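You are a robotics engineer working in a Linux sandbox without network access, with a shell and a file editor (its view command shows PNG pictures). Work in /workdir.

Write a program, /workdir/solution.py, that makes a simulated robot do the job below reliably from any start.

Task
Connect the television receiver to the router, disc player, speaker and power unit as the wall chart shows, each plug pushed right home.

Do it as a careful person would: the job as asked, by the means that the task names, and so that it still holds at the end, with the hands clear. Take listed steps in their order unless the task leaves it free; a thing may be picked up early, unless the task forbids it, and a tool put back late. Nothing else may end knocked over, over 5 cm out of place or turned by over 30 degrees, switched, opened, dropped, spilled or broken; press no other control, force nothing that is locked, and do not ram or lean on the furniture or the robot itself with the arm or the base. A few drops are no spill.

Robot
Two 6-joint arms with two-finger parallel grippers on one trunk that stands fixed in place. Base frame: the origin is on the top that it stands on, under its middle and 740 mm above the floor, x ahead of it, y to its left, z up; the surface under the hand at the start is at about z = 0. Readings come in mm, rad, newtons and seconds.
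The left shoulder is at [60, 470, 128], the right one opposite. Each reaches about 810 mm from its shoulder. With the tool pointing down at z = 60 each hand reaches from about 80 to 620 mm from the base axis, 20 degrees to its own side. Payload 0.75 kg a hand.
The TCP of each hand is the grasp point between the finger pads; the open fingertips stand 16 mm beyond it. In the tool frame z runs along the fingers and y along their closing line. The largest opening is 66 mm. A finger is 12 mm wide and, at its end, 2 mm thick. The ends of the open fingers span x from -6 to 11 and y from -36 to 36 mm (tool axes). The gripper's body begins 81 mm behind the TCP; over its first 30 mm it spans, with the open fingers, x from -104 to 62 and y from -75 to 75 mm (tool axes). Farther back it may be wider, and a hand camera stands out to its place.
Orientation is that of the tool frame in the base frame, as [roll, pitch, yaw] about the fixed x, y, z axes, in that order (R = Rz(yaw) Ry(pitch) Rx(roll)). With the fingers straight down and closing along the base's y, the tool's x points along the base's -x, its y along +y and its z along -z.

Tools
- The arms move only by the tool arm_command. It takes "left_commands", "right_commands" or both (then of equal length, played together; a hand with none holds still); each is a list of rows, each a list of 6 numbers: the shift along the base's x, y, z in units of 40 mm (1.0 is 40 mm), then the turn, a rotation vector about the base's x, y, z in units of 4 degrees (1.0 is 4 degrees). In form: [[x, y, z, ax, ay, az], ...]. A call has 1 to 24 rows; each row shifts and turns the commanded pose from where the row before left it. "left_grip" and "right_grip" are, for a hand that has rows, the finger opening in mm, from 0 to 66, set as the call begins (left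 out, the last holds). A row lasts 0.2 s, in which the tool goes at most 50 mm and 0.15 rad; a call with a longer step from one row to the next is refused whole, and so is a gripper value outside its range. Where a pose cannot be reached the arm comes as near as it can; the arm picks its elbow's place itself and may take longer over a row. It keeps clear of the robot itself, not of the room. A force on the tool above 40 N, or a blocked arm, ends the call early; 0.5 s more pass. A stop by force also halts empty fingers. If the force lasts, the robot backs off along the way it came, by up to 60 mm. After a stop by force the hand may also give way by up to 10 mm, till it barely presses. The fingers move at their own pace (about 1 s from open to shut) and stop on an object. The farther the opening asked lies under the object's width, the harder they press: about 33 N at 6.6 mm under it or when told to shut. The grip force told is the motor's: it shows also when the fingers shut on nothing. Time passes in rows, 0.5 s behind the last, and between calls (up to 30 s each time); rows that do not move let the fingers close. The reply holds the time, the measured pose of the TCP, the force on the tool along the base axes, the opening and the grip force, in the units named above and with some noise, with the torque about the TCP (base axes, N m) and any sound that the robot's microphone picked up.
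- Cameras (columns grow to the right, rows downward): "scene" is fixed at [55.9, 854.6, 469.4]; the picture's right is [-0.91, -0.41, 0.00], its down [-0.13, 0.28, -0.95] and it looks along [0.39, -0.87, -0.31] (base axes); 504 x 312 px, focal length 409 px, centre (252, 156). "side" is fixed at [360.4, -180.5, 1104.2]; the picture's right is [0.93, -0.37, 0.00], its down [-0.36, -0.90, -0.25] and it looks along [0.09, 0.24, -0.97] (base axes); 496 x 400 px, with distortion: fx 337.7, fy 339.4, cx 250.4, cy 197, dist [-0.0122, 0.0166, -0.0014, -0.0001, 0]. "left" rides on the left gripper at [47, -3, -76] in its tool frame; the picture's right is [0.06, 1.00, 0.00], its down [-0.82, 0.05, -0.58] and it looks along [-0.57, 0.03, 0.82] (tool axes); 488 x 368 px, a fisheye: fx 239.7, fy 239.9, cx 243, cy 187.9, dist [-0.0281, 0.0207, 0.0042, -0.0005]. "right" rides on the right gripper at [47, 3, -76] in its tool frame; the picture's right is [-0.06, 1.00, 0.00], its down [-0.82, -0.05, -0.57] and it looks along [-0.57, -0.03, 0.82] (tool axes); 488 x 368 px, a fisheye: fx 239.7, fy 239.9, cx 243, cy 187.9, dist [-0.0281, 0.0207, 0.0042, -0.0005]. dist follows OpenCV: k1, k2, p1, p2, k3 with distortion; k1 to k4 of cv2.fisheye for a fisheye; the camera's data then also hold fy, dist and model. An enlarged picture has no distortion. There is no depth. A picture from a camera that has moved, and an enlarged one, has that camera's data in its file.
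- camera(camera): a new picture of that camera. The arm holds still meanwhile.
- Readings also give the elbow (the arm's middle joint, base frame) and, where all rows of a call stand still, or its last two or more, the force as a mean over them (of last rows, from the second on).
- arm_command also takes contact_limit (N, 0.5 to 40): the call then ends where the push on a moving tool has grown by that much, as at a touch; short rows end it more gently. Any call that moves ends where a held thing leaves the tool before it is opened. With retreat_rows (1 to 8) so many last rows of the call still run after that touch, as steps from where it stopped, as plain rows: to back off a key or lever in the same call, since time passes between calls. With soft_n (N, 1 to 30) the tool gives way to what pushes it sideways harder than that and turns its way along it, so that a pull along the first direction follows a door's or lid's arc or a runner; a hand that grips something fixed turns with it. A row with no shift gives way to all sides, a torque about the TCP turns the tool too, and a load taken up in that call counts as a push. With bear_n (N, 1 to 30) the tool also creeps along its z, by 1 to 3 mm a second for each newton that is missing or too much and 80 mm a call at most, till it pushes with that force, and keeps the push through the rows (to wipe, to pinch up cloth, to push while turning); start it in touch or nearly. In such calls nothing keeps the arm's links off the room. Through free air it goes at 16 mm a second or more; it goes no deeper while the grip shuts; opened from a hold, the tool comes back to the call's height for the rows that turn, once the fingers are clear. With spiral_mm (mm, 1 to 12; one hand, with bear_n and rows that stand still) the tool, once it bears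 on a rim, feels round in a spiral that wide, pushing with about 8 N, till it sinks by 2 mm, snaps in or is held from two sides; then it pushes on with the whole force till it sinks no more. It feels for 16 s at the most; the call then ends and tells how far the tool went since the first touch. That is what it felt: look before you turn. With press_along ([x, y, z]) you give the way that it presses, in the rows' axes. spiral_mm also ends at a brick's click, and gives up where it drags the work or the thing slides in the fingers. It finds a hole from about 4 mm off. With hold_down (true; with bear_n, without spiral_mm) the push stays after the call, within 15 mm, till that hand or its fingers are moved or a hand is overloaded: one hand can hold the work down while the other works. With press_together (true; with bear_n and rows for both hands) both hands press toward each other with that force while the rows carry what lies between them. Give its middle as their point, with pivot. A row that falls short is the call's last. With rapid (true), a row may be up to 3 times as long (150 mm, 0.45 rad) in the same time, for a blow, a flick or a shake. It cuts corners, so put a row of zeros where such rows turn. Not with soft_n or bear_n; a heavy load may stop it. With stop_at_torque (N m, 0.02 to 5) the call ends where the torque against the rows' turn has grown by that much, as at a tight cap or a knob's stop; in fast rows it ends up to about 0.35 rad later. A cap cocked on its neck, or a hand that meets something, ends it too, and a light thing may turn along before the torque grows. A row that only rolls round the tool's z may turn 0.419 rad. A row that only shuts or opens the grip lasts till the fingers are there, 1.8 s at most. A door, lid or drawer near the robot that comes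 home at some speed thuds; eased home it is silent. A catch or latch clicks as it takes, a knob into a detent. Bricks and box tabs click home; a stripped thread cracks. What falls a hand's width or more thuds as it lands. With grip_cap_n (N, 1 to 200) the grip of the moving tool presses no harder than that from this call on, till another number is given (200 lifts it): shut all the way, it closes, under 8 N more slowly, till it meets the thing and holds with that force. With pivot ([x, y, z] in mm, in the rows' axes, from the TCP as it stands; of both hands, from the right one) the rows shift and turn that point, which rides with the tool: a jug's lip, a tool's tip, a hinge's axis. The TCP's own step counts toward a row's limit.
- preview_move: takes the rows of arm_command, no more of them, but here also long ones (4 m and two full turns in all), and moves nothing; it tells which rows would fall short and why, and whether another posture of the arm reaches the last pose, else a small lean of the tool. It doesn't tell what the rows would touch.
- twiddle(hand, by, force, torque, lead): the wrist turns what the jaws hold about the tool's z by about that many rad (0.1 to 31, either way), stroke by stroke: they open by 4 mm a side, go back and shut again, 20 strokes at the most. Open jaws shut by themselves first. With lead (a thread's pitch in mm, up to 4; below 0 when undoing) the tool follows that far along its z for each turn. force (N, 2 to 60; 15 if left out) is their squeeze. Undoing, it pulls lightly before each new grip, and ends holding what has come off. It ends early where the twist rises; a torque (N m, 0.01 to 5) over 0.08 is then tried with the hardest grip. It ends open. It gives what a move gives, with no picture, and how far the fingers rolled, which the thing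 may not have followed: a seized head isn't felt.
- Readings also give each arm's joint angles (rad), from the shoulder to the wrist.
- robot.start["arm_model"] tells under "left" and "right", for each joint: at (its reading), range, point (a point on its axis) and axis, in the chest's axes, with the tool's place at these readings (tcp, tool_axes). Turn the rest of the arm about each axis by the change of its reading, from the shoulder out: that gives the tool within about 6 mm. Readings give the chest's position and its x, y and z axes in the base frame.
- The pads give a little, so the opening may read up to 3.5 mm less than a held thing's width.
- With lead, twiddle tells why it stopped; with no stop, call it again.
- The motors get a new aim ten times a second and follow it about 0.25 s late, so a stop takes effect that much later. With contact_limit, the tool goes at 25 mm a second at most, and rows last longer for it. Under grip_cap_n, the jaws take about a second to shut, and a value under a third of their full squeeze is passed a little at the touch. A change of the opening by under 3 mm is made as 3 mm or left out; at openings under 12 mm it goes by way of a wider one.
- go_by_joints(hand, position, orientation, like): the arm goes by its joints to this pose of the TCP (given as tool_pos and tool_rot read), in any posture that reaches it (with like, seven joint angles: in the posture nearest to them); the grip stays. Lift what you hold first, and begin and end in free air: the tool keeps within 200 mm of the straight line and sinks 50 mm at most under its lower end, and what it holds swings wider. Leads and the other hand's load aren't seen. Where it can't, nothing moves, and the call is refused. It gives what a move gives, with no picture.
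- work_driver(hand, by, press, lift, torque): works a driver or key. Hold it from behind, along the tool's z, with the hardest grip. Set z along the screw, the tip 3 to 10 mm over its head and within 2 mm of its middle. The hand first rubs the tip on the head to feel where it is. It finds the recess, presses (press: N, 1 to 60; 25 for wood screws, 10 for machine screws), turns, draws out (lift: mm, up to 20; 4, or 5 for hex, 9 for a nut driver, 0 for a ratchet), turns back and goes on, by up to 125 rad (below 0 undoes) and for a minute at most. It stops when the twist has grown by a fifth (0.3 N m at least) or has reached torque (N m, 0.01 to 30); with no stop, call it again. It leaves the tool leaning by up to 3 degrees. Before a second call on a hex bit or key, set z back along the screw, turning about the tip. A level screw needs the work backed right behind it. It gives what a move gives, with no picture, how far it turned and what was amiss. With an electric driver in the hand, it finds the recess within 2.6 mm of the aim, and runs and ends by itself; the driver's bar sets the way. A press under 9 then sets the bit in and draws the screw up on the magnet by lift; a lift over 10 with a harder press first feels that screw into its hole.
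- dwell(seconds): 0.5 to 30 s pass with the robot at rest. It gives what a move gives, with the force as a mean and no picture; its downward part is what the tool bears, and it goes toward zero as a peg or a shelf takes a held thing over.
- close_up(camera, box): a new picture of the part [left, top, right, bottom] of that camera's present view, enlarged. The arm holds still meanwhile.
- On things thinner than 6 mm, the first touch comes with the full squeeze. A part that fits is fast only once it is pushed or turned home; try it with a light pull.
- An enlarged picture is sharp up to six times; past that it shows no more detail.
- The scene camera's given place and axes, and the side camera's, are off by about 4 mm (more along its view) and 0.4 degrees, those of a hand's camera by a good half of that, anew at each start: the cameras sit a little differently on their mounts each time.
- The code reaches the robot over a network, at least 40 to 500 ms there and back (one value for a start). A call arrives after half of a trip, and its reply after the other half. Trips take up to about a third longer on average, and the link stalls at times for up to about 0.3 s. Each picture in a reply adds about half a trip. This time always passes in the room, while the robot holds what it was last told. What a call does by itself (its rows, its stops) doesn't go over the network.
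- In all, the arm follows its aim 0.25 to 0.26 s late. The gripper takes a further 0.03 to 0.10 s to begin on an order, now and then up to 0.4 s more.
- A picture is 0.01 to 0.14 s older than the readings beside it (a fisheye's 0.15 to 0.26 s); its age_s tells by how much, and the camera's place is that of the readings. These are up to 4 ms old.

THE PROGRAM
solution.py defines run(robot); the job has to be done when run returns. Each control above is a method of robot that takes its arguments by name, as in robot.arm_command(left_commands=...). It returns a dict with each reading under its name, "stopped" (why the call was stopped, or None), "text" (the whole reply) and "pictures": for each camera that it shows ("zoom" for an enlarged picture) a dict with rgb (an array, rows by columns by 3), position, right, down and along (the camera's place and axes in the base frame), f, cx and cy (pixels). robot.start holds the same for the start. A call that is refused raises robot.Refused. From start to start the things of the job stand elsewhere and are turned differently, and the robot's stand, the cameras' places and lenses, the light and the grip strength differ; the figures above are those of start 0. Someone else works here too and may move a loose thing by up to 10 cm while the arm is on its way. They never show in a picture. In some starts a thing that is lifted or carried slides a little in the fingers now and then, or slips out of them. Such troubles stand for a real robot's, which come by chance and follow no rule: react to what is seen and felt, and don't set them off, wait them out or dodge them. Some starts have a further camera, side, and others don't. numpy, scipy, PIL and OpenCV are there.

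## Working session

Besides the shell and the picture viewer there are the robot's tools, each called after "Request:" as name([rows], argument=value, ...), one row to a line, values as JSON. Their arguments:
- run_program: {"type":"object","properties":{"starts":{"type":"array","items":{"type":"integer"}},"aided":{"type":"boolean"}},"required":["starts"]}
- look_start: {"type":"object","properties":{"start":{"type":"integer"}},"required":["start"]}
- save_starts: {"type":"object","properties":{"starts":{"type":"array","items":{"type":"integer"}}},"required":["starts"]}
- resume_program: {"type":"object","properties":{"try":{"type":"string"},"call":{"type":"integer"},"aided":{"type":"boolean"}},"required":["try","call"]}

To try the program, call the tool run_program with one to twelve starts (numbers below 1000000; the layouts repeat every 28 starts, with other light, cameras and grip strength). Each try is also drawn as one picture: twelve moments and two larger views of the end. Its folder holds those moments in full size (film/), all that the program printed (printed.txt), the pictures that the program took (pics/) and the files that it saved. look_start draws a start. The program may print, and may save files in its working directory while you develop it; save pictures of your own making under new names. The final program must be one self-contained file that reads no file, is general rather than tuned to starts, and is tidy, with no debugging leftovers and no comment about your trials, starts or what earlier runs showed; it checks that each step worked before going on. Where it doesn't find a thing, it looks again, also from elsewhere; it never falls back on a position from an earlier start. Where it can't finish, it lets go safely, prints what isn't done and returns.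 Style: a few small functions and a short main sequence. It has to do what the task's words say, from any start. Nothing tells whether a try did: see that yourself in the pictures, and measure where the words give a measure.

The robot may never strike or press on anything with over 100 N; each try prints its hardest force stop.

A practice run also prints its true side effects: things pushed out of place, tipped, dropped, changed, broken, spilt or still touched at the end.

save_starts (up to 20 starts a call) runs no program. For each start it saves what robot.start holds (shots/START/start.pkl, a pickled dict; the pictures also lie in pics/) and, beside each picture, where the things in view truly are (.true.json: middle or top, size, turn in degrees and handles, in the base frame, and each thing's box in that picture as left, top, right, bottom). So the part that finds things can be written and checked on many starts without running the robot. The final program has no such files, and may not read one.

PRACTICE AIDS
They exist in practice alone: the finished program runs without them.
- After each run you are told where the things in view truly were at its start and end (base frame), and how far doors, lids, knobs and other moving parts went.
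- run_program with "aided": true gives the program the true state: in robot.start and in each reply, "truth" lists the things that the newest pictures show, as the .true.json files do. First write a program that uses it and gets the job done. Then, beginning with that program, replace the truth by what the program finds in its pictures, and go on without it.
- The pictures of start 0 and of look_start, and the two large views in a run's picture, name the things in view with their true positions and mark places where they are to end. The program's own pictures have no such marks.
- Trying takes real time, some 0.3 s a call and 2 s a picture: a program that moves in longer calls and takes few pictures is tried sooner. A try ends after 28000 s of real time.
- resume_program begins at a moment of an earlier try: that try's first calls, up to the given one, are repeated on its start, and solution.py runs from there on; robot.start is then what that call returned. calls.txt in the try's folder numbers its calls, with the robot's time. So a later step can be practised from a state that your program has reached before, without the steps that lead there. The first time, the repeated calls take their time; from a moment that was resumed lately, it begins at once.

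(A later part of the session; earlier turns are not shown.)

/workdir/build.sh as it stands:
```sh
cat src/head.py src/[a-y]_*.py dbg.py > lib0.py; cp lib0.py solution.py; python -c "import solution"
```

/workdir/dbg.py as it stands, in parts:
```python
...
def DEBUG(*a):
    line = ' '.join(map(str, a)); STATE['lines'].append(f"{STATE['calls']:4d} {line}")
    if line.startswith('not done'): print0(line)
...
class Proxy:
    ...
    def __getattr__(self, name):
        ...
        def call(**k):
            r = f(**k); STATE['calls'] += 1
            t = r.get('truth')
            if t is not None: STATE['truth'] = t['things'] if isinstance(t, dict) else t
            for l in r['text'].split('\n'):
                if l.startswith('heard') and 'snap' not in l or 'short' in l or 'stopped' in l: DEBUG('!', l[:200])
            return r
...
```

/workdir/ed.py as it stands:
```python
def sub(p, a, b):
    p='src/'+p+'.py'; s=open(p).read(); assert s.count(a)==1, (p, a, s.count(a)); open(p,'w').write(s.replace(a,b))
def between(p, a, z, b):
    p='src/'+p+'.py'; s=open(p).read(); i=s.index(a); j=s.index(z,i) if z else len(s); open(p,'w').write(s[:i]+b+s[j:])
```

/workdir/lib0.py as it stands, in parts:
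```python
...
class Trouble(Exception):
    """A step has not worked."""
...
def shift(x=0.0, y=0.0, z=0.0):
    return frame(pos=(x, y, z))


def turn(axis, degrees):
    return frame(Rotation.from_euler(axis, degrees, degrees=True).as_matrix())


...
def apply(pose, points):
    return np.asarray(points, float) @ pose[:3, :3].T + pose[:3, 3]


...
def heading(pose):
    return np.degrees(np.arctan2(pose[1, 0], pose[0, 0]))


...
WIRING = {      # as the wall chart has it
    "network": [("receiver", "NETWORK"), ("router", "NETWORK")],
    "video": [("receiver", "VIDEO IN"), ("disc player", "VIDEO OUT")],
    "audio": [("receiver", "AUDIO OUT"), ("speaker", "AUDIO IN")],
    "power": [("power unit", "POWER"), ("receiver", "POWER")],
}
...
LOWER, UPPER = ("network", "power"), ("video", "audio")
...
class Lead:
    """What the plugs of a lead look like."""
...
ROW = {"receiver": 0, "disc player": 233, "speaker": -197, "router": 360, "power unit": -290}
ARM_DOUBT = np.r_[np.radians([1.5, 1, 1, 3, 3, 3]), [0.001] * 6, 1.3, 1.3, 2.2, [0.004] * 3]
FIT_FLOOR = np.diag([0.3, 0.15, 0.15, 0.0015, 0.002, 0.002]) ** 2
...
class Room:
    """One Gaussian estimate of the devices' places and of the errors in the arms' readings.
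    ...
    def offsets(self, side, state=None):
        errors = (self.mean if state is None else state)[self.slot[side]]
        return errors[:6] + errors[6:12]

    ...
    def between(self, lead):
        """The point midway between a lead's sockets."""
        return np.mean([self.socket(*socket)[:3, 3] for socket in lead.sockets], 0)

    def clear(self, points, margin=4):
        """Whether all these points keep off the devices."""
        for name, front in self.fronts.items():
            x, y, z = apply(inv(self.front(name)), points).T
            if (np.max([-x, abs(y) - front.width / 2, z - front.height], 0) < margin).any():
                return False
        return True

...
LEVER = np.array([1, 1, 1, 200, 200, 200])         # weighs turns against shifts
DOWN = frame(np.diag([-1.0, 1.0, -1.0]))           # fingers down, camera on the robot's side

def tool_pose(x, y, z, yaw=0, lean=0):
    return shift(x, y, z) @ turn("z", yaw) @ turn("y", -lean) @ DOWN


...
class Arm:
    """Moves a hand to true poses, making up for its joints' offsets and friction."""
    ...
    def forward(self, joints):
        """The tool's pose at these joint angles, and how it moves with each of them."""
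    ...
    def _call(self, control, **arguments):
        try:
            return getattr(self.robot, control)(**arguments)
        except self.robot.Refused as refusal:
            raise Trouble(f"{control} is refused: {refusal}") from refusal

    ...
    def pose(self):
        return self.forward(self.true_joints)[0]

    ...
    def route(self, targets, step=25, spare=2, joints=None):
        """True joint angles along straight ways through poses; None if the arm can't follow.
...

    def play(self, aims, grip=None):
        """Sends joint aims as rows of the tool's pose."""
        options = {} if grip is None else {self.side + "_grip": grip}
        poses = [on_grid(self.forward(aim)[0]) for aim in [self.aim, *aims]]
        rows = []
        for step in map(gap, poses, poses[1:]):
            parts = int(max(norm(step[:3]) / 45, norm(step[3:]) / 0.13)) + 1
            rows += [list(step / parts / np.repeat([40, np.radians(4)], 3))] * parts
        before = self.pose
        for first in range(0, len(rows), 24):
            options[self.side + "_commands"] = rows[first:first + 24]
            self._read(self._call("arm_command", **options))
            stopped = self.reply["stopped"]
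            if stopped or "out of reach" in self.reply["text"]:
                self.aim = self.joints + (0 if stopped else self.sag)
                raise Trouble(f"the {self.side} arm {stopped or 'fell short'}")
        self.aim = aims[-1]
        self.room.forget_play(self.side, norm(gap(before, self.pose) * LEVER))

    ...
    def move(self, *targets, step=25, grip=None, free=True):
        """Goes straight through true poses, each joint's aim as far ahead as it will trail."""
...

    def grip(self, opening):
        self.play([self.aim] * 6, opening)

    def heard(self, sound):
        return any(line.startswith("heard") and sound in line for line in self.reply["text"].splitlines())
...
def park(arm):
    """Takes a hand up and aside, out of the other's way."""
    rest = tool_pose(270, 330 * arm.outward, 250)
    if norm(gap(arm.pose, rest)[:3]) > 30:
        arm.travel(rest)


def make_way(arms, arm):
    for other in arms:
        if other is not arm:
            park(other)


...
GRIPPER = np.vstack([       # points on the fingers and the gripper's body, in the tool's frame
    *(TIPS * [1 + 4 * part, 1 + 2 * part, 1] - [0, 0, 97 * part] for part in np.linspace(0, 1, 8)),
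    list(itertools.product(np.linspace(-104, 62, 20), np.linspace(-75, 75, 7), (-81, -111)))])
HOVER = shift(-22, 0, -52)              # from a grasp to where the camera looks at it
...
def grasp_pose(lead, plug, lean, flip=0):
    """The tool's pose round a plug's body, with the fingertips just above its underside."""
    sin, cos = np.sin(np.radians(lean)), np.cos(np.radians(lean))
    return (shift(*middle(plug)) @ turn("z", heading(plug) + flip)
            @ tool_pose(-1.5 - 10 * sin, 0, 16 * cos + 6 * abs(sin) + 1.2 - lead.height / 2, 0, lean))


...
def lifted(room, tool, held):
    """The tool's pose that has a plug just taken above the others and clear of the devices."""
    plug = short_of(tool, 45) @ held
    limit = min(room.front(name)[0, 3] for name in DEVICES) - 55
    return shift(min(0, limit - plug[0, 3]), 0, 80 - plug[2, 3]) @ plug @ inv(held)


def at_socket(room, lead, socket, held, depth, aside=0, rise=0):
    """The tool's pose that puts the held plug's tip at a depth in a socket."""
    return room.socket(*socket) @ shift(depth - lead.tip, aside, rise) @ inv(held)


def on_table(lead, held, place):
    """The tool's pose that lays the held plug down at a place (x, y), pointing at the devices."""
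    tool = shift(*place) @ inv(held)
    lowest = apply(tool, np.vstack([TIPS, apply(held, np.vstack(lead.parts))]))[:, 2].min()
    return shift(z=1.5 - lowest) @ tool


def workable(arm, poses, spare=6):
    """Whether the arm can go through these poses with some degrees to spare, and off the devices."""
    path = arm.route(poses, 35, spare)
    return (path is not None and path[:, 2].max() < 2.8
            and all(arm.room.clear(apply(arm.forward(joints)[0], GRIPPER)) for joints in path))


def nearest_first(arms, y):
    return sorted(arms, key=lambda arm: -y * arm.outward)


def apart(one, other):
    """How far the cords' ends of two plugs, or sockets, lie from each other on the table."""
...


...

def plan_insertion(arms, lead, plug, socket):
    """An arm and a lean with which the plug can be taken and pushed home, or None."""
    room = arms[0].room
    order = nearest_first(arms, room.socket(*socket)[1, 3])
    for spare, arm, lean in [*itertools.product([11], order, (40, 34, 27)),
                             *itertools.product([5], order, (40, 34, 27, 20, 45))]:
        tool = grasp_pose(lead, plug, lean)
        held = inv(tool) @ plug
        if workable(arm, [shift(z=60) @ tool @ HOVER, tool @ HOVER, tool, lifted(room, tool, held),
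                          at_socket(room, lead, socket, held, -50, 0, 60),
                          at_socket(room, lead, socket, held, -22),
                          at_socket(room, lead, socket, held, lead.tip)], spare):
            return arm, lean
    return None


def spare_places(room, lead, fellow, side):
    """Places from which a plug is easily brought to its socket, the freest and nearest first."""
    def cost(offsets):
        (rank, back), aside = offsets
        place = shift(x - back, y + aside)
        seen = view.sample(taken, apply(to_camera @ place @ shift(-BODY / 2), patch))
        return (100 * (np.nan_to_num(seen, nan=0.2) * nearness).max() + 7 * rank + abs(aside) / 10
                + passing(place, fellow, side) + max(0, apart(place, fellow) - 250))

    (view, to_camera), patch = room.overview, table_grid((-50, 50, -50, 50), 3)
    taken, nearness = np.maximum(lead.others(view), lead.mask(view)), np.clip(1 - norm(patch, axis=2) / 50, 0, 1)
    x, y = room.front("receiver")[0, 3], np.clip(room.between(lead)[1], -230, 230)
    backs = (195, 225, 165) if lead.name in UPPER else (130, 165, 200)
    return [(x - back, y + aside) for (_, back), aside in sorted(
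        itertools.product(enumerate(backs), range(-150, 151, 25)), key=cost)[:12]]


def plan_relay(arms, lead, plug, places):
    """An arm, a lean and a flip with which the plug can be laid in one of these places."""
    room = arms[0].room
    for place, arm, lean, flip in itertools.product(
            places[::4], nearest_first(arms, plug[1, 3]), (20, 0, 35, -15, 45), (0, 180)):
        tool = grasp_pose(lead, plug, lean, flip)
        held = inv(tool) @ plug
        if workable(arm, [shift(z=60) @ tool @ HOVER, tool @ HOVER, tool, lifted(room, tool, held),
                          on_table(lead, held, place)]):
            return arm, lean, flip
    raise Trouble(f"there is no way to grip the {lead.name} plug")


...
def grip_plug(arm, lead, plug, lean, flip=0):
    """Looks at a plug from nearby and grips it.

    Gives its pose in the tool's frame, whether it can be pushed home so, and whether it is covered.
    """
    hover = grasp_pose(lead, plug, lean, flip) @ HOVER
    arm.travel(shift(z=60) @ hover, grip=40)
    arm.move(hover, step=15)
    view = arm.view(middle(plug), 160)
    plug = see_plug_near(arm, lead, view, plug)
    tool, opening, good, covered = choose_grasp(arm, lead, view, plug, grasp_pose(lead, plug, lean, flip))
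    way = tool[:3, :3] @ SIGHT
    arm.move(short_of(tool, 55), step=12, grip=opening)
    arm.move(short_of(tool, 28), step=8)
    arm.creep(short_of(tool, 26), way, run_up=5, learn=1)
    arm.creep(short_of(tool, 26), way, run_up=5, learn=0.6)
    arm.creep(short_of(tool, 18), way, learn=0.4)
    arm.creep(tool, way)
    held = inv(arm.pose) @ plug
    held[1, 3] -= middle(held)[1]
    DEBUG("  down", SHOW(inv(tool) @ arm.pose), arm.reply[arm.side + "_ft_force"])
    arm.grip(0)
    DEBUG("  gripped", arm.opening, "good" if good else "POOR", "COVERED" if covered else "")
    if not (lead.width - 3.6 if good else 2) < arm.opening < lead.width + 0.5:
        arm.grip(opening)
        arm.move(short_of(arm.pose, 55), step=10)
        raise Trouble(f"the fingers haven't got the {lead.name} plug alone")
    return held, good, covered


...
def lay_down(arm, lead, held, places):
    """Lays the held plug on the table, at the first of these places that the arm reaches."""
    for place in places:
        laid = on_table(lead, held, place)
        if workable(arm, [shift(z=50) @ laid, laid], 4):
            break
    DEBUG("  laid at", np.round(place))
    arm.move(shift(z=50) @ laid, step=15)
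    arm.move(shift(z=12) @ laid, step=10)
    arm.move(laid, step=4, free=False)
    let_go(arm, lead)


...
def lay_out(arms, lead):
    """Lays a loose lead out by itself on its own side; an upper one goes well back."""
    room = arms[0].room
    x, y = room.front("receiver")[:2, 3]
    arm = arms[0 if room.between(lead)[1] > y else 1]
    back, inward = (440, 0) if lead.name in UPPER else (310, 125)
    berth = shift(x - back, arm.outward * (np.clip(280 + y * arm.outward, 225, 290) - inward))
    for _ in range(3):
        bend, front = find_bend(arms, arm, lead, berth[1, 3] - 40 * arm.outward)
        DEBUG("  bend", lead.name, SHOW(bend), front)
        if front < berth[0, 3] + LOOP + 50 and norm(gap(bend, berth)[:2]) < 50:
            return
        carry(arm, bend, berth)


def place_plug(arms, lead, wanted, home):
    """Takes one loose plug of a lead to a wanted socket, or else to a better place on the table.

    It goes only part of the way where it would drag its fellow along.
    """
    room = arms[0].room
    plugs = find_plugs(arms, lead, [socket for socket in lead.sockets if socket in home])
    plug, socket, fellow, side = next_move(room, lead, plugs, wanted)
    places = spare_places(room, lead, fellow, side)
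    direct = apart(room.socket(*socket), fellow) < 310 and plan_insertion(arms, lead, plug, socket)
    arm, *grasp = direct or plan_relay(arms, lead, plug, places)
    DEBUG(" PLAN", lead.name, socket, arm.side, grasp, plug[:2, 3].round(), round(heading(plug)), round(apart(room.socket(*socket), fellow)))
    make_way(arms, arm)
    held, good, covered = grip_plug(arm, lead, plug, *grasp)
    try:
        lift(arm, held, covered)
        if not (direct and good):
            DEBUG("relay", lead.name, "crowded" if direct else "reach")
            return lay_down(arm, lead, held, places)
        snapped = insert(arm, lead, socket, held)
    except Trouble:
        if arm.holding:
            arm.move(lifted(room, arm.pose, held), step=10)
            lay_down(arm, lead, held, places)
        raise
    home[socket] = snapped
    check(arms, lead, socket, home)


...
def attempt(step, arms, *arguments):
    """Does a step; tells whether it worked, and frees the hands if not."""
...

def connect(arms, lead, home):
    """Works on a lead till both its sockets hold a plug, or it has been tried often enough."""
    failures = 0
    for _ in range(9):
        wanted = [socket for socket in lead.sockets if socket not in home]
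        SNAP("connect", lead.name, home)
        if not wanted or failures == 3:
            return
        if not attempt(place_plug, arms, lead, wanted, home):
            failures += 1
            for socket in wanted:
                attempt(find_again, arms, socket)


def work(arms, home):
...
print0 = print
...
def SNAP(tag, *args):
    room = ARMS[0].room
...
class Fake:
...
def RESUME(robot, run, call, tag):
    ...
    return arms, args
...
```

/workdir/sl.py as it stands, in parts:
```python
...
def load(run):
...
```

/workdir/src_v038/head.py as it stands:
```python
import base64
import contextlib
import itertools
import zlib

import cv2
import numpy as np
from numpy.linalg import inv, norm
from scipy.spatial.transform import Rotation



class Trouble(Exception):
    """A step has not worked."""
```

```bash
cd /workdir; cat > e_tmp.py <<'EOF'
from ed import *
sub('f_arm', '''    def grip(self, opening):
        self.play([self.aim] * 6, opening)
''', '''    def grip(self, opening):
        """Stops pushing and sets the fingers."""
        self.play([self.joints + self.sag] * 6, opening)
''')
sub('e_room', '''    def clear(self, points, margin=4):
        """Whether all these points keep off the devices."""
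''', '''    def clear(self, points, margin):
        """Whether all these points keep off the devices and the robot's own body."""
        low = points[points[:, 2] < 200, :2]
        if any((norm(low - place, axis=1) < radius + margin).any() for *place, radius in BODY_POSTS):
            return False
''')
sub('e_room', '''ARM_DOUBT =''', '''BODY_POSTS = [(60, 470, 126), (60, -470, 126), (0, 0, 75)]      # shoulders and trunk: x, y, radius
ARM_DOUBT =''')
sub('h_plan', '''    """Whether the arm can go through these poses with some degrees to spare, and off the devices."""
    path = arm.route(poses, 35, spare)
    return (path is not None and path[:, 2].max() < 2.8
            and all(arm.room.clear(apply(arm.forward(joints)[0], GRIPPER)) for joints in path))
''', '''    """Whether the arm can go through these poses with some degrees, and some room, to spare."""
    path, margin = arm.route(poses, 35, spare), min(spare - 3, 4)
    return (path is not None and path[:, 2].max() < 2.8
            and all(arm.room.clear(apply(arm.forward(joints)[0], GRIPPER), margin) for joints in path))
''')
between('h_plan', 'def plan_insertion', 'def spare_places', '''def insertions(arms, lead, plug, socket):
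    """The arms and leans with which the plug can be taken and pushed home, the easiest first."""
    room, found = arms[0].room, []
    order = nearest_first(arms, room.socket(*socket)[1, 3])
    for spare, arm, lean in [*itertools.product([11], order, (40, 34, 45, 27)),
                             *itertools.product([6], order, (40, 34, 27, 20, 45))]:
        tool = grasp_pose(lead, plug, lean)
        held = inv(tool) @ plug
        way = [shift(z=60) @ tool @ HOVER, tool @ HOVER, tool, lifted(room, tool, held),
               *(at_socket(room, lead, socket, held, *place) for place in ((-50, 0, 60), [-22], [lead.tip]))]
        if (arm, lean) not in found and workable(arm, way, spare):
            found.append((arm, lean))
            yield arm, lean


''')
between('h_plan', 'def plan_relay', 'def arc', '''def relays(arms, lead, plug, places):
    """The arms, leans and flips with which the plug can be laid in one of these places."""
    room, found = arms[0].room, []
    for place, arm, lean, flip in itertools.product(
            places[::4], nearest_first(arms, plug[1, 3]), (20, 0, 35, -15, 45), (0, 180)):
        tool = grasp_pose(lead, plug, lean, flip)
        held = inv(tool) @ plug
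        way = [shift(z=60) @ tool @ HOVER, tool @ HOVER, tool, lifted(room, tool, held), on_table(lead, held, place)]
        if (arm, lean, flip) not in found and workable(arm, way):
            found.append((arm, lean, flip))
            yield arm, lean, flip


def nth(plans, rank):
    return next(itertools.islice(plans, rank, None), None)


''')
sub('j_job', 'def place_plug(arms, lead, wanted, home):', 'def place_plug(arms, lead, wanted, home, misses):')
sub('j_job', '''    It goes only part of the way where it would drag its fellow along.
''', '''    It goes only part of the way where it would drag its fellow along. After a miss it is taken another way.
''')
sub('j_job', '''    direct = apart(room.socket(*socket), fellow) < 310 and plan_insertion(arms, lead, plug, socket)
    arm, *grasp = direct or plan_relay(arms, lead, plug, places)
''', '''    direct = apart(room.socket(*socket), fellow) < 310 and nth(insertions(arms, lead, plug, socket), misses // 2)
    plan = direct or nth(relays(arms, lead, plug, places), misses // 2)
    if plan is None:
        raise Trouble(f"there is no way to grip the {lead.name} plug")
    arm, *grasp = plan
''')
between('j_job', 'def connect', 'def work', '''def connect(arms, lead, home):
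    """Works on a lead till both its sockets hold a plug, or it has been tried often enough."""
    misses = 0
    for _ in range(10):
        wanted = [socket for socket in lead.sockets if socket not in home]
        SNAP("connect", lead.name, home)
        if not wanted or misses == 4:
            return
        misses = 0 if attempt(place_plug, arms, lead, wanted, home, misses) else misses + 1
        for socket in wanted if misses else ():
            attempt(find_again, arms, socket)


''')
sub('j_job', 'np.clip(280 + y * arm.outward, 225, 290) - inward', 'np.clip(280 + y * arm.outward, 225, outmost) - inward')
sub('j_job', 'back, inward = (440, 0) if lead.name in UPPER else (310, 125)', 'back, outmost, inward = (440, 260, 0) if lead.name in UPPER else (310, 290, 125)')
EOF
python e_tmp.py; sh build.sh; python - <<'EOF'
from lib0 import *
print=print0
start,snaps=pickle.load(open('runs/038_start52/snaps.pkl','rb'))
print([k for k in snaps if k[1]=='connect'])
for call,name,x,y,h,s in ((193,'power',391,-141,46,1),(476,'audio',208,-340,-25,1),(476,'audio',235,-346,-19,1)):
    key=min((k for k in snaps if k[1]=='connect'),key=lambda k:abs(k[0]-call))
    arms,args=RESUME(Fake(start),'038_start52',*key)
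    lead=Lead(name); plug=shift(x,y,6)@turn('z',h)
    a=arms[1]
    print(key,a.pose[:3,3],np.degrees(a.joints))
    print(name,[(a.side,l) for a,l in insertions(arms,lead,plug,WIRING[name][s])])
EOF
```

```text
[(76, 'connect'), (123, 'connect'), (168, 'connect'), (200, 'connect'), (220, 'connect'), (259, 'connect'), (303, 'connect'), (311, 'connect'), (332, 'connect'), (380, 'connect'), (401, 'connect'), (457, 'connect'), (481, 'connect'), (500, 'connect'), (519, 'connect'), (538, 'connect'), (571, 'connect'), (573, 'connect'), (593, 'connect'), (608, 'connect'), (623, 'connect'), (638, 'connect'), (671, 'connect'), (673, 'connect'), (693, 'connect'), (708, 'connect'), (723, 'connect'), (738, 'connect')]
(200, 'connect') [ 368.45 -208.27  137.6 ] [ 54.75  -0.13 115.11 -39.6   50.23  75.87]
power []
(481, 'connect') [ 266.37 -205.31   73.36] [ 61.84  -2.18 126.01 -22.45  46.92  75.45]
audio []
(481, 'connect') [ 266.37 -205.31   73.36] [ 61.84  -2.18 126.01 -22.45  46.92  75.45]
audio []
```

```bash
cd /workdir; cat > t8.py <<'EOF'
from lib0 import *
print=print0
start,snaps=pickle.load(open('runs/038_start52/snaps.pkl','rb'))
arms,args=RESUME(Fake(start),'038_start52',200,'connect')
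for a in arms:
    a.joints=a.route([tool_pose(270,200*a.outward,250)],joints=a.home)[-1]-a.room.offsets(a.side)
for name,x,y,h,s in (('power',391,-141,46,1),('power',358,-212,4,0),('audio',208,-340,-25,1),('audio',235,-346,-19,1),('audio',215,-317,-17,1),('audio',180,-300,-17,1),('video',245,385,43,1)):
    lead=Lead(name); plug=shift(x,y,6)@turn('z',h)
    t=time.time()
    print(name,x,y,h,[(a.side,l) for a,l in insertions(arms,lead,plug,WIRING[name][s])], [(a.side[0],l,f) for a,l,f in relays(arms,lead,plug,[(300,-200 if y<0 else 150)])], round(time.time()-t,1))
EOF
python t8.py
```

```text
power 391 -141 46 [] [('r', 20, 0), ('r', 0, 0), ('r', 35, 0)] 0.5
power 358 -212 4 [('right', 40), ('right', 45)] [('r', 20, 0), ('r', 0, 0), ('r', 35, 0), ('r', 45, 0)] 0.5
audio 208 -340 -25 [] [] 0.7
audio 235 -346 -19 [] [('r', 45, 180)] 0.7
audio 215 -317 -17 [] [('r', 35, 180), ('r', 45, 180)] 0.7
audio 180 -300 -17 [] [('r', 45, 180)] 0.7
video 245 385 43 [] [] 0.7
```

```bash
cd /workdir; cp lib0.py solution.py; cat >> solution.py <<'EOF'

def run(robot):
    room = Room(); arm = Arm(robot, 'right', room)
    arm.move(tool_pose(270, -250, 200))
    here = arm.forward(arm.aim)[0]; out = []
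    rng = np.random.default_rng(0); lead = Lead('audio')
    while len(out) < 700:
        x, y, h, lean, flip = rng.uniform(150, 290), -rng.uniform(260, 430), rng.uniform(-50, 40), rng.choice([0, 20, 27, 34, 40, 40]), rng.choice([0, 0, 0, 0, 180])
        tool = grasp_pose(lead, shift(x, y, 6) @ turn('z', h), lean, flip)
        if rng.random() < 0.3: tool = tool @ HOVER
        if rng.random() < 0.15: tool = tool_pose(rng.uniform(-20, 150), -rng.uniform(220, 340), 18, 90 + rng.uniform(-30, 30)); flip = 90
        path = arm.route([shift(z=80) @ tool, tool], spare=3)
        if path is None: continue
        p = apply(tool, GRIPPER); d = norm(p[p[:, 2] < 200, :2] - [60, -470], axis=1).min()
        if not 60 < d < 150: continue
        poses = [here, shift(z=80) @ tool, tool]
        rows = [list(s / np.repeat([40, np.radians(4)], 3)) for s in map(gap, poses, poses[1:])]
        try: text = robot.preview_move(right_commands=rows)['text']
        except robot.Refused as e: text = 'refused ' + str(e)
        out.append((tool, path[-1], (x, y, h, lean, flip), d, text))
    pickle.dump(out, open('probe.pkl', 'wb'))
EOF
```

```text
(no output)
```

Request:
run_program(starts=[0])

```text
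start 0: the program ran to its end; ended at 64 s after 701 calls; force stops 0; side effects: none; picture: runs/039_start0/film.png
truly, at the start (base frame, mm): network lead middle [310.0, 122.0, 3.0]; network plug middle [434.0, 150.0, 7.0], turned -102.0 degrees; network plug middle [413.0, 48.0, 7.0], turned -102.0 degrees; video lead middle [229.0, 203.0, 4.0]; video plug middle [350.0, 227.0, 6.0], turned -104.0 degrees; video plug middle [330.0, 125.0, 6.0], turned -104.0 degrees; audio lead middle [277.0, -200.0, 4.0]; audio plug middle [385.0, -133.0, 6.0], turned -84.0 degrees; audio plug middle [400.0, -237.0, 6.0], turned -83.0 degrees; power lead middle [322.0, -117.0, 3.0]; power plug middle [438.0, -68.0, 7.0], turned -92.0 degrees; power plug middle [434.0, -172.0, 7.0], turned -92.0 degrees; speaker middle [574.0, -192.0, 85.0], turned -90.0 degrees; receiver middle [574.0, 5.0, 45.0], turned -90.0 degrees; disc player middle [574.0, 238.0, 43.0], turned -90.0 degrees; power unit middle [574.0, -282.0, 45.0], turned -90.0 degrees
truly, at the end (base frame, mm): network lead middle [310.0, 122.0, 3.0]; network plug middle [434.0, 150.0, 7.0], turned -102.0 degrees; network plug middle [413.0, 48.0, 7.0], turned -102.0 degrees; video lead middle [229.0, 203.0, 4.0]; video plug middle [350.0, 227.0, 6.0], turned -104.0 degrees; video plug middle [330.0, 125.0, 6.0], turned -104.0 degrees; audio lead middle [277.0, -200.0, 4.0]; audio plug middle [385.0, -133.0, 6.0], turned -84.0 degrees; audio plug middle [400.0, -237.0, 6.0], turned -83.0 degrees; power lead middle [322.0, -117.0, 3.0]; power plug middle [438.0, -68.0, 7.0], turned -92.0 degrees; power plug middle [434.0, -172.0, 7.0], turned -92.0 degrees; speaker middle [574.0, -192.0,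 85.0], turned -90.0 degrees; disc player middle [574.0, 238.0, 43.0], turned -90.0 degrees; power unit middle [574.0, -282.0, 45.0], turned -90.0 degrees; receiver middle [574.0, 5.0, 45.0], turned -90.0 degrees
```

```bash
cd /workdir; cat > t9.py <<'EOF'
import pickle,re,collections
from lib0 import *
print=print0
o=pickle.load(open('runs/039_start0/probe.pkl','rb'))
c=collections.Counter(re.sub(r'[-\d.]+','#',t[4])[:260] for t in o)
for k,v in c.most_common(8): print(v,k)
EOF
python t9.py
```

```text
536 every row is in reach
135 right hand would fall short: row # (row #: the arm would meet the robot's body; short by # mm and # rad; no clear posture reaches the last pose from here; it does with the tool turned by [#, #, #] rad about the base axes)
23 right hand would fall short: row # (row #: the arm would meet the robot's body; short by # mm and # rad; no clear posture reaches the last pose from here)
6 right hand would fall short: row # (row #: the arm would meet the robot's body; short by # mm and # rad; another posture of the arm reaches the last pose)
```

```bash
cd /workdir; cat > t9.py <<'EOF'
import pickle,re,collections
from lib0 import *
print=print0
o=pickle.load(open('runs/039_start0/probe.pkl','rb'))
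bad=np.array(['short' in t[4] for t in o]); d=np.array([t[3] for t in o])
for lo in range(60,150,10):
    m=(d>=lo)&(d<lo+10); print(lo,m.sum(),bad[m].sum())
# single-sphere/point models: distance from a point (tool frame) to a vertical segment at the shoulder
T=np.array([t[0] for t in o])
def score(v):
    s=np.argsort(v); b=bad[s]; err=np.cumsum(~b)+(b.sum()-np.cumsum(b)); k=err.argmin(); return err[k],v[s][k],v[bad].max(),v[~bad].min()
res=[]
for px in range(-60,121,15):
  for pz in range(-230,0,15):
    for py in (-30,0,30):
      p=T[:,:3,:3]@[px,py,pz]+T[:,:3,3]
      for top in (0,60,128,200):
        v=np.sqrt((p[:,0]-60)**2+(p[:,1]+470)**2+np.clip(p[:,2]-top,0,None)**2)
        res.append((*score(v),px,py,pz,top))
res.sort()
for r in res[:6]: print(np.round(r))
import matplotlib; matplotlib.use('Agg'); import matplotlib.pyplot as plt
fig,ax=plt.subplots(2,3,figsize=(13,8))
for a,l in zip(ax.ravel(),(0,20,27,34,40,90)):
    for t,b in zip(o,bad):
        x,y,h,lean,flip=t[2]
        if (flip==90 and l==90) or (flip==0 and lean==l):
            P=t[0]; hh=heading(P@inv(DOWN)); a.arrow(P[0,3],P[1,3],8*np.cos(np.radians(hh)),8*np.sin(np.radians(hh)),color='r' if b else 'g',width=1.2 if P[2,3]<30 else .3)
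    a.set_title(str(l)); a.set_aspect(1)
plt.tight_layout(); plt.savefig('v/a.png',dpi=85)
EOF
python t9.py
```

```text
60 57 47
70 74 49
80 75 34
90 85 19
100 91 14
110 70 1
120 82 0
130 87 0
140 79 0
[  48.  222.  253.  199.  -30.    0. -110.    0.]
[  49.  205.  226.  162.  -45.    0. -125.   60.]
[  50.  195.  216.  168.  -30.    0. -110.   60.]
[  50.  204.  218.  155.  -45.    0. -110.   60.]
[  50.  208.  240.  171.  -45.    0. -140.   60.]
[  50.  228.  267.  203.  -30.    0. -125.    0.]Traceback (most recent call last):
  File "/workdir/t9.py", line 22, in <module>
    import matplotlib; matplotlib.use('Agg'); import matplotlib.pyplot as plt
    ^^^^^^^^^^^^^^^^^
ModuleNotFoundError: No module named 'matplotlib'
```

View /workdir/v/a.png

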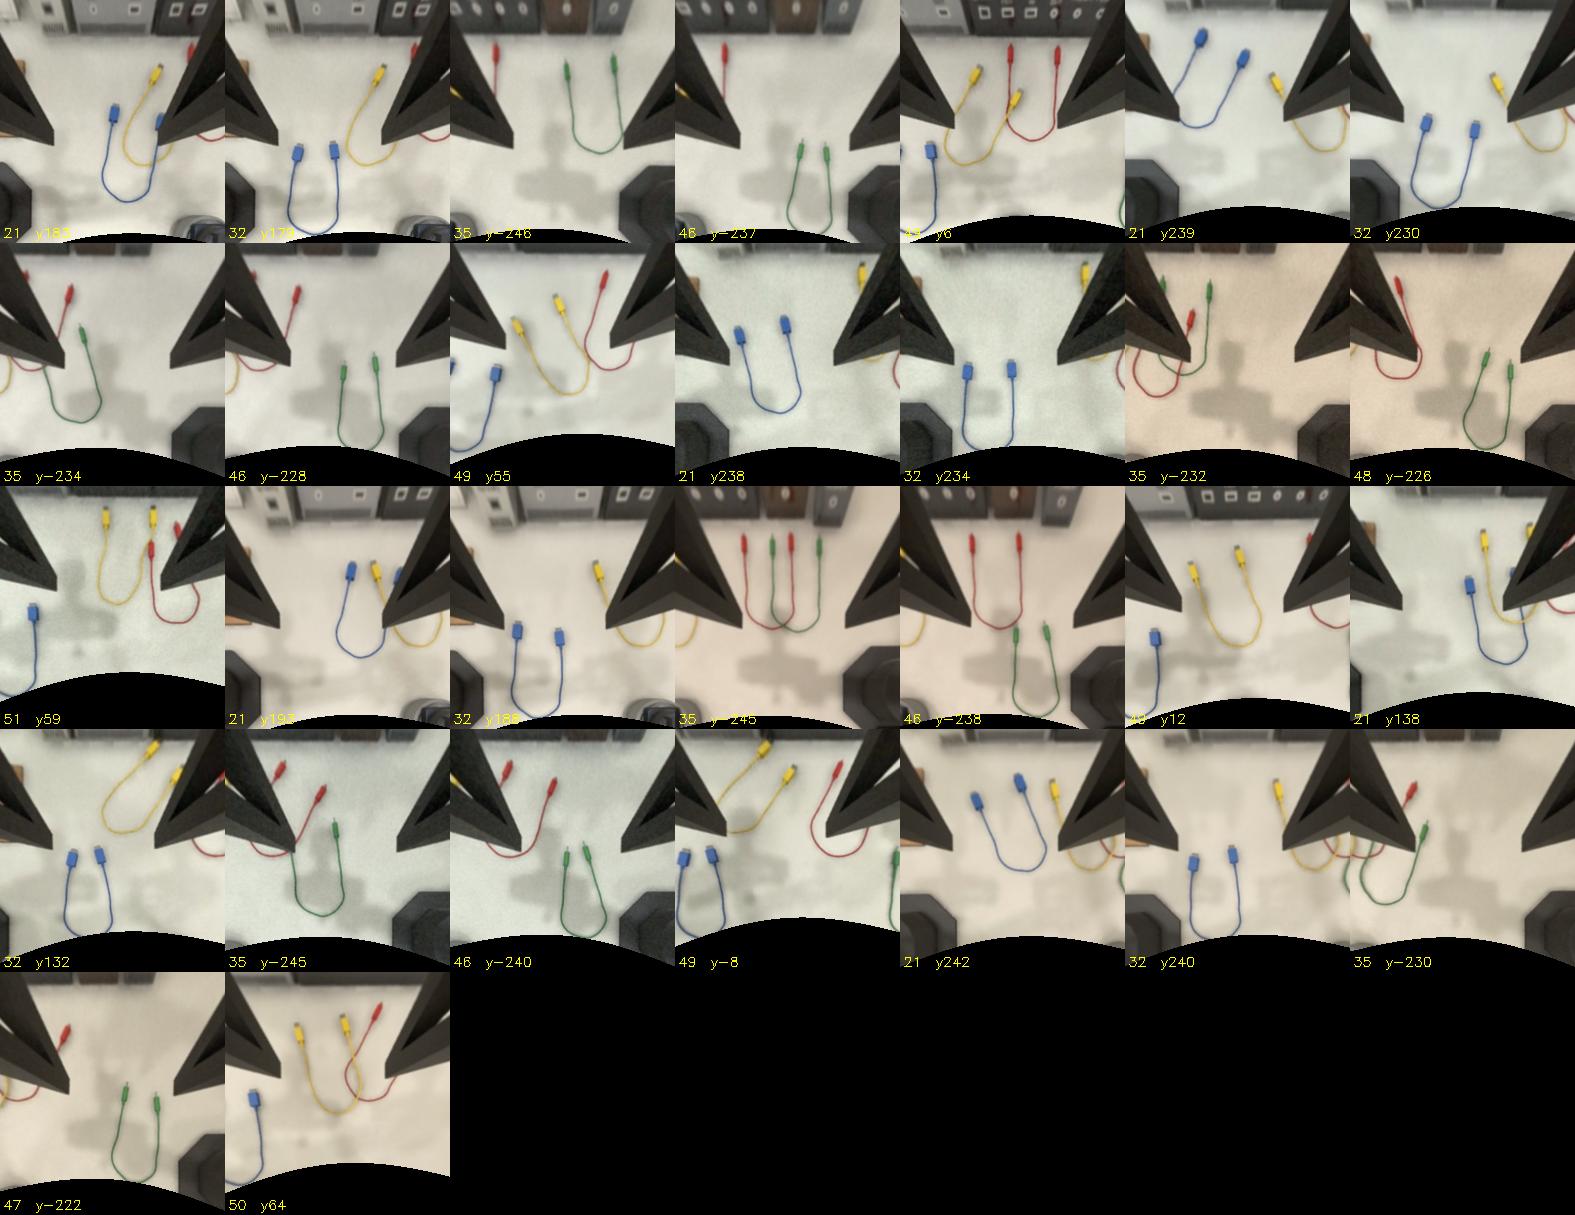

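```bash
cd /workdir; cat > t9.py <<'EOF'
import pickle,re,collections
from lib0 import *
print=print0
o=pickle.load(open('runs/039_start0/probe.pkl','rb'))
bad=np.array(['short' in t[4] for t in o]); d=np.array([t[3] for t in o])
T=np.array([t[0] for t in o]); carry=np.array([t[2][4]==90 for t in o]); hov=T[:,2,3]>35
for name,m0 in (('carry',carry),('grasp',~carry&~hov),('hover',hov)):
    print(name,[f"{lo}:{bad[m].sum()}/{m.sum()}" for lo in range(60,130,10) for m in [m0&(d>=lo)&(d<lo+10)]])
def score(v):
    s=np.argsort(v); b=bad[s]; err=np.cumsum(~b)+(b.sum()-np.cumsum(b)); k=err.argmin(); return err[k],v[s][k],v[bad].max(),v[~bad].min(),(v[~bad]<v[bad].max()).sum()
res=[]
for xm in (20,40,62,80):
 for ym in (0,20,40,60,75):
  for zs in ((-81,),(-111,),(-81,-111),(-81,-111,-141),(-51,-81)):
    G=np.array(list(itertools.product(np.linspace(-xm*1.5,xm,5),np.linspace(-ym,ym,3),zs)))
    p=np.einsum('nij,kj->nki',T[:,:3,:3],G)+T[:,None,:3,3]
    for top in (0,40,80,128,200):
        v=np.sqrt((p[...,0]-60)**2+(p[...,1]+470)**2+np.clip(p[...,2]-top,0,None)**2).min(1)
        res.append((*score(v),xm,ym,top,zs))
res.sort(key=lambda r:r[4])
for r in res[:6]: print(np.round(r[:-1]),r[-1])
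print(score(d))
for t,b,dd in zip(o,bad,d):
    if b and dd>100: print(np.round(t[2]),round(dd),t[0][:3,3].round(),re.search(r'short by \S+',t[4])[0])
EOF
python t9.py
```

```text
carry ['60:4/4', '70:8/15', '80:0/14', '90:0/14', '100:0/17', '110:0/13', '120:0/14']
grasp ['60:41/45', '70:39/46', '80:32/44', '90:19/47', '100:14/57', '110:1/41', '120:0/48']
hover ['60:2/8', '70:2/13', '80:2/17', '90:0/24', '100:0/17', '110:0/16', '120:0/20']
[ 77. 128. 150. 103. 177.  20.  40. 128.] (-81, -111)
[ 81. 126. 150. 100. 184.  20.  40. 200.] (-81, -111)
[ 93. 154. 173. 123. 185.  20.  20.  40.] (-51, -81)
[ 93.  86. 117.  59. 187.  40.  75. 200.] (-81, -111, -141)
[ 65. 142. 162. 123. 193.  20.  40.  40.] (-51, -81)
[ 87. 128. 150.  97. 198.  20.  40. 128.] (-81, -111, -141)
(np.int64(93), np.float64(83.20739211211372), np.float64(114.97916193171092), np.float64(60.99909764621615), np.int64(256))
[ 263. -337.   29.   40.    0.] 100 [ 243. -348.   17.] short by 37.0
[ 203. -347.  -29.   27.    0.] 101 [ 184. -337.   18.] short by 11.0
[ 226. -332.  -18.   40.    0.] 107 [ 204. -325.   17.] short by 15.0
[ 248. -320.   37.   34.    0.] 105 [ 230. -333.   18.] short by 25.0
[ 270. -406.    7.   20.    0.] 101 [ 250. -409.   18.] short by 5.0
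[ 191. -316.  -13.   40.    0.] 104 [ 168. -311.   17.] short by 16.0
[ 163. -289.   -1.   40.    0.] 107 [ 140. -289.   17.] short by 14.0
[ 274. -380.   25.   27.    0.] 106 [ 255. -389.   18.] short by 11.0
[ 258. -400.  -38.   40.    0.] 102 [ 240. -386.   17.] short by 17.0
[ 241. -401.  -44.   40.    0.] 101 [ 224. -385.   17.] short by 43.0
[ 204. -325.  -16.   34.    0.] 105 [ 183. -319.   18.] short by 10.0
[ 169. -292.   -3.   40.    0.] 107 [ 146. -291.   17.] short by 7.0
[ 279. -399.   12.   27.    0.] 102 [ 258. -403.   18.] short by 14.0
[ 258. -379.  -36.   40.    0.] 115 [ 239. -366.   17.] short by 14.0
[ 186. -331.  -23.   40.    0.] 102 [ 165. -322.   17.] short by 18.0
```

```bash
cd /workdir; cat > t9.py <<'EOF'
import pickle,re,collections
from lib0 import *
print=print0
o=pickle.load(open('runs/039_start0/probe.pkl','rb'))
bad=np.array(['short' in t[4] for t in o]); d=np.array([t[3] for t in o])
T=np.array([t[0] for t in o]); J=np.array([t[1] for t in o]); carry=np.array([t[2][4]==90 for t in o]); hov=T[:,2,3]>35
def score(v):
    s=np.argsort(v); b=bad[s]; err=np.cumsum(~b)+(b.sum()-np.cumsum(b)); k=err.argmin(); return err[k],v[s][k],v[bad].max(),v[~bad].min(),(v[~bad]<v[bad].max()).sum()
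for k in range(6): print(k,np.round(score(J[:,k]),2),np.round(score(-J[:,k]),2))
from scipy.optimize import minimize
# union of 2 spheres in tool frame against a vertical cylinder / sphere at the shoulder
def model(x):
    out=[]
    for a in x[1:].reshape(-1,4):
        p=T[:,:3,:3]@a[:3]+T[:,:3,3]
        out.append(np.sqrt((p[:,0]-60)**2+(p[:,1]+470)**2+np.clip(p[:,2]-x[0],0,None)**2)-a[3])
    return np.min(out,0)
y=np.where(bad,-1,1); rng=np.random.default_rng(1); best=[]
for n in (2,3,4):
  best=[]
  for i in range(25):
    x0=np.r_[rng.uniform(0,150),np.c_[rng.uniform(-80,60,n),rng.uniform(-60,60,n),rng.uniform(-160,-50,n),rng.uniform(100,160,n)].ravel()]
    r=minimize(lambda x:np.logaddexp(0,-y*model(x)/3).sum(),x0,method='BFGS',options=dict(maxiter=150)); best.append((r.fun,r.x))
  f,x=min(best,key=lambda b:b[0]); print(round(f,1),np.round(score(model(x))),x[0].round(),x[1:].reshape(-1,4).round().tolist())
EOF
python t9.py
```

```text
0 [161.    -0.04   2.04  -0.11 535.  ] [162.    -1.98   0.45  -2.06 536.  ]
1 [165.    -0.91   0.06  -0.91 503.  ] [165.    -0.22   0.66  -0.22 526.  ]
2 [165.     2.23   3.05   2.23 536.  ] [140.    -2.77  -2.41  -3.01 497.  ]
3 [162.    -2.28   2.31  -2.21 536.  ] [159.    -1.36   2.42  -1.24 536.  ]
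4 [158.     0.22   1.46   0.16 534.  ] [165.    -1.48  -0.06  -1.48 536.  ]
5 [165.    -2.92   2.73  -2.92 533.  ] [152.    -2.52   2.85  -2.99 527.  ]
96.8 [ 30.  -0.  34.  -9. 283.] 42.0 [[-20.0, 19.0, -112.0, 187.0], [-2.0, -37.0, -82.0, 158.0]]
71.3 [ 29.  -0.  11. -10. 100.] 25.0 [[4.0, -45.0, -72.0, 153.0], [-4.0, 33.0, -20.0, 146.0], [81.0, -2.0, -93.0, 105.0]]
54.5 [ 15.  -1.   8. -10.  72.] -7.0 [[-1.0, 34.0, -3.0, 145.0], [91.0, -3.0, -74.0, 110.0], [36.0, -79.0, -71.0, 123.0], [30.0, -67.0, 5.0, 111.0]]
```

```bash
cd /workdir; cp lib0.py solution.py; cat >> solution.py <<'EOF'

def run(robot):
    room = Room(); arm = Arm(robot, 'right', room); other = Arm(robot, 'left', room)
    park(arm); other.move(tool_pose(280, 30, 250))
    here = arm.forward(arm.aim)[0]
    lead = Lead('audio')
    for x, y, h, lean in ((300, 30, 0, 40), (330, -60, 0, 20), (380, 100, 20, 40)):
        tool = grasp_pose(lead, shift(x, y, 6) @ turn('z', h), lean)
        bad = grasp_pose(lead, shift(200, -370, 6), 40)
        poses = [here, shift(z=60) @ tool @ HOVER, tool @ HOVER, tool, shift(z=80) @ bad, bad]
        rows = [list(s / np.repeat([40, np.radians(4)], 3)) for s in map(gap, poses, poses[1:])]
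        print0(robot.preview_move(right_commands=rows))
EOF
```

```text
(no output)
```

Request:
run_program(starts=[0])

```text
start 0: the program ran to its end; ended at 5 s after 5 calls; force stops 0; side effects: none; picture: runs/040_start0/film.png
truly, at the start (base frame, mm): network lead middle [310.0, 122.0, 3.0]; network plug middle [434.0, 150.0, 7.0], turned -102.0 degrees; network plug middle [413.0, 48.0, 7.0], turned -102.0 degrees; video lead middle [229.0, 203.0, 4.0]; video plug middle [350.0, 227.0, 6.0], turned -104.0 degrees; video plug middle [330.0, 125.0, 6.0], turned -104.0 degrees; audio lead middle [277.0, -200.0, 4.0]; audio plug middle [385.0, -133.0, 6.0], turned -84.0 degrees; audio plug middle [400.0, -237.0, 6.0], turned -83.0 degrees; power lead middle [322.0, -117.0, 3.0]; power plug middle [438.0, -68.0, 7.0], turned -92.0 degrees; power plug middle [434.0, -172.0, 7.0], turned -92.0 degrees; speaker middle [574.0, -192.0, 85.0], turned -90.0 degrees; receiver middle [574.0, 5.0, 45.0], turned -90.0 degrees; disc player middle [574.0, 238.0, 43.0], turned -90.0 degrees; power unit middle [574.0, -282.0, 45.0], turned -90.0 degrees
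truly, at the end (base frame, mm): network lead middle [310.0, 122.0, 3.0]; network plug middle [434.0, 150.0, 7.0], turned -102.0 degrees; network plug middle [413.0, 48.0, 7.0], turned -102.0 degrees; video lead middle [229.0, 203.0, 4.0]; video plug middle [350.0, 227.0, 6.0], turned -104.0 degrees; video plug middle [330.0, 125.0, 6.0], turned -104.0 degrees; audio lead middle [277.0, -200.0, 4.0]; audio plug middle [385.0, -133.0, 6.0], turned -84.0 degrees; audio plug middle [400.0, -237.0, 6.0], turned -83.0 degrees; power lead middle [322.0, -117.0, 3.0]; power plug middle [438.0, -68.0, 7.0], turned -92.0 degrees; power plug middle [434.0, -172.0, 7.0], turned -92.0 degrees; receiver middle [574.0, 5.0, 45.0], turned -90.0 degrees; power unit middle [574.0, -282.0, 45.0], turned -90.0 degrees; speaker middle [574.0, -192.0, 85.0], turned -90.0 degrees; disc player middle [574.0, 238.0, 43.0], turned -90.0 degrees
{'stopped': None, 'text': "right hand would fall short: row 5 (row 5: the arm would meet the robot's body; short by 77.0 mm and 0.0 rad; no clear posture reaches the last pose from here)", 'right hand would fall short': "row 5 (row 5: the arm would meet the robot's body; short by 77.0 mm and 0.0 rad; no clear posture reaches the last pose from here)", 'pictures': {}}
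{'stopped': None, 'text': 'right hand would fall short: row 1, 5 (row 1: the arm would meet the other arm; short by 8.0 mm and 0.017 rad; no clear posture reaches the last pose from here)', 'right hand would fall short': 'row 1, 5 (row 1: the arm would meet the other arm; short by 8.0 mm and 0.017 rad; no clear posture reaches the last pose from here)', 'pictures': {}}
{'stopped': None, 'text': 'right hand would fall short: row 1, 2, 3, 4, 5 (row 1: the arm would meet the other arm; short by 150.0 mm and 0.262 rad; no clear posture reaches the last pose from here)', 'right hand would fall short': 'row 1, 2, 3, 4, 5 (row 1: the arm would meet the other arm; short by 150.0 mm and 0.262 rad; no clear posture reaches the last pose from here)', 'pictures': {}}
```

```bash
cd /workdir; cut -c1-900 runs/040_start0/printed.txt
```

```text
{'stopped': None, 'text': "right hand would fall short: row 5 (row 5: the arm would meet the robot's body; short by 77.0 mm and 0.0 rad; no clear posture reaches the last pose from here)", 'right hand would fall short': "row 5 (row 5: the arm would meet the robot's body; short by 77.0 mm and 0.0 rad; no clear posture reaches the last pose from here)", 'pictures': {}}
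{'stopped': None, 'text': 'right hand would fall short: row 1, 5 (row 1: the arm would meet the other arm; short by 8.0 mm and 0.017 rad; no clear posture reaches the last pose from here)', 'right hand would fall short': 'row 1, 5 (row 1: the arm would meet the other arm; short by 8.0 mm and 0.017 rad; no clear posture reaches the last pose from here)', 'pictures': {}}
{'stopped': None, 'text': 'right hand would fall short: row 1, 2, 3, 4, 5 (row 1: the arm would meet the other arm; short by 150.0 mm and 0.262 rad; no clear posture reaches the last pose from here)', 'right hand would fall short': 'row 1, 2, 3, 4, 5 (row 1: the arm would meet the other arm; short by 150.0 mm and 0.262 rad; no clear posture reaches the last pose from here)', 'pictures': {}}
```

```bash
cd /workdir; cat > e_tmp.py <<'EOF'
from ed import *
sub('e_room', '''        """Whether all these points keep off the devices and the robot's own body."""
        low = points[points[:, 2] < 200, :2]
        if any((norm(low - place, axis=1) < radius + margin).any() for *place, radius in BODY_POSTS):
            return False
''', '''        """Whether all these points keep off the devices."""
''')
sub('e_room', '''BODY_POSTS = [(60, 470, 126), (60, -470, 126), (0, 0, 75)]      # shoulders and trunk: x, y, radius
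''', '')
sub('f_arm', '''DOWN = frame''', '''ROW_UNITS = np.repeat([40, np.radians(4)], 3)      # of a command's shifts and turns
DOWN = frame''')
sub('f_arm', 'list(step / parts / np.repeat([40, np.radians(4)], 3))', 'list(step / parts / ROW_UNITS)')
sub('f_arm', '''    def play(self''', '''    def permits(self, targets):
        """Whether the robot's own check lets the arm through true poses, moved a little toward its shoulder."""
        joints, poses = self.true_joints, [self.forward(self.aim)[0]]
        for target in targets:
            path = self.route([target], spare=0, joints=joints)
            if path is None:
                return False
            joints = path[-1]
            poses.append(shift(-7, 7 * self.outward) @ self.forward(joints - self.room.offsets(self.side))[0])
        rows = [list(step / ROW_UNITS) for step in map(gap, poses, poses[1:])]
        return "short" not in self._call("preview_move", **{self.side + "_commands": rows})["text"]

    def play(self''')
sub('h_plan', '''"""The arms and leans with which the plug can be taken and pushed home, the easiest first."""
    room, found = arms[0].room, []''', '''"""Arms, leans and ways with which the plug can be taken and pushed home, the easiest first."""
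    room = arms[0].room''')
sub('h_plan', '''        if (arm, lean) not in found and workable(arm, way, spare):
            found.append((arm, lean))
            yield arm, lean
''', '''        if workable(arm, way, spare):
            yield (arm, lean), way
''')
sub('h_plan', '''"""The arms, leans and flips with which the plug can be laid in one of these places."""
    room, found = arms[0].room, []''', '''"""Arms, leans, flips and ways with which the plug can be laid in one of these places."""
    room = arms[0].room''')
sub('h_plan', '''        if (arm, lean, flip) not in found and workable(arm, way):
            found.append((arm, lean, flip))
            yield arm, lean, flip
''', '''        if workable(arm, way):
            yield (arm, lean, flip), way
''')
between('h_plan', 'def nth', 'def arc', '''def choose(arms, plans, skip):
    """The first plan that the robot lets pass once so many are skipped, with the other arm out of its way."""
    passed = set()
    for plan, way in plans:
        make_way(arms, plan[0])
        if plan not in passed and plan[0].permits(way):
            passed.add(plan)
        else: DEBUG("  refused", plan[0].side, plan[1:], plan[0].robot.last[:150])
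        if len(passed) > skip:
            return plan
    return None


''')
sub('j_job', '''nth(insertions(arms, lead, plug, socket), misses // 2)
    plan = direct or nth(relays(arms, lead, plug, places), misses // 2)''', '''choose(
        arms, insertions(arms, lead, plug, socket), misses // 2)
    plan = direct or choose(arms, relays(arms, lead, plug, places), misses // 2)''')
sub('j_job', '''    make_way(arms, arm)
    held, good''', '''    held, good''')
sub('i_hand', "if workable(arm, [shift(z=50) @ laid, laid], 4):", "if workable(arm, [shift(z=50) @ laid, laid], 4) and arm.permits([shift(z=50) @ laid, laid]):")
s=open('dbg.py').read().replace("STATE['calls'] += 1\n", "STATE['calls'] += 1; self.last = r['text']\n").replace("            for l in r['text'].split('\\n'):", "            for l in r['text'].split('\\n') if name != 'preview_move' else ():"); open('dbg.py','w').write(s)
EOF
python e_tmp.py; sh build.sh; grep -n "ROW\b" src/*.py | head -20
```

```text
src/e_room.py:4:ROW = {"receiver": 0, "disc player": 233, "speaker": -197, "router": 360, "power unit": -290}
src/e_room.py:30:        self.fronts = {name: Front(name) for name in ROW}
src/e_room.py:33:        self.slot.update({name: 36 + 3 * k + np.arange(3) for k, name in enumerate(ROW)})
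src/e_room.py:34:        self.mean = np.r_[np.zeros(36), np.ravel([(480, y - 40, 0) for y in ROW.values()])]
src/e_room.py:35:        self.cov = np.diag(np.r_[ARM_DOUBT, ARM_DOUBT, [15, 15, 0.06] * len(ROW)] ** 2)
src/e_room.py:36:        self.cov[36:, 36:] += np.kron(np.ones((len(ROW),) * 2), np.diag([30, 60, 0]) ** 2)
```

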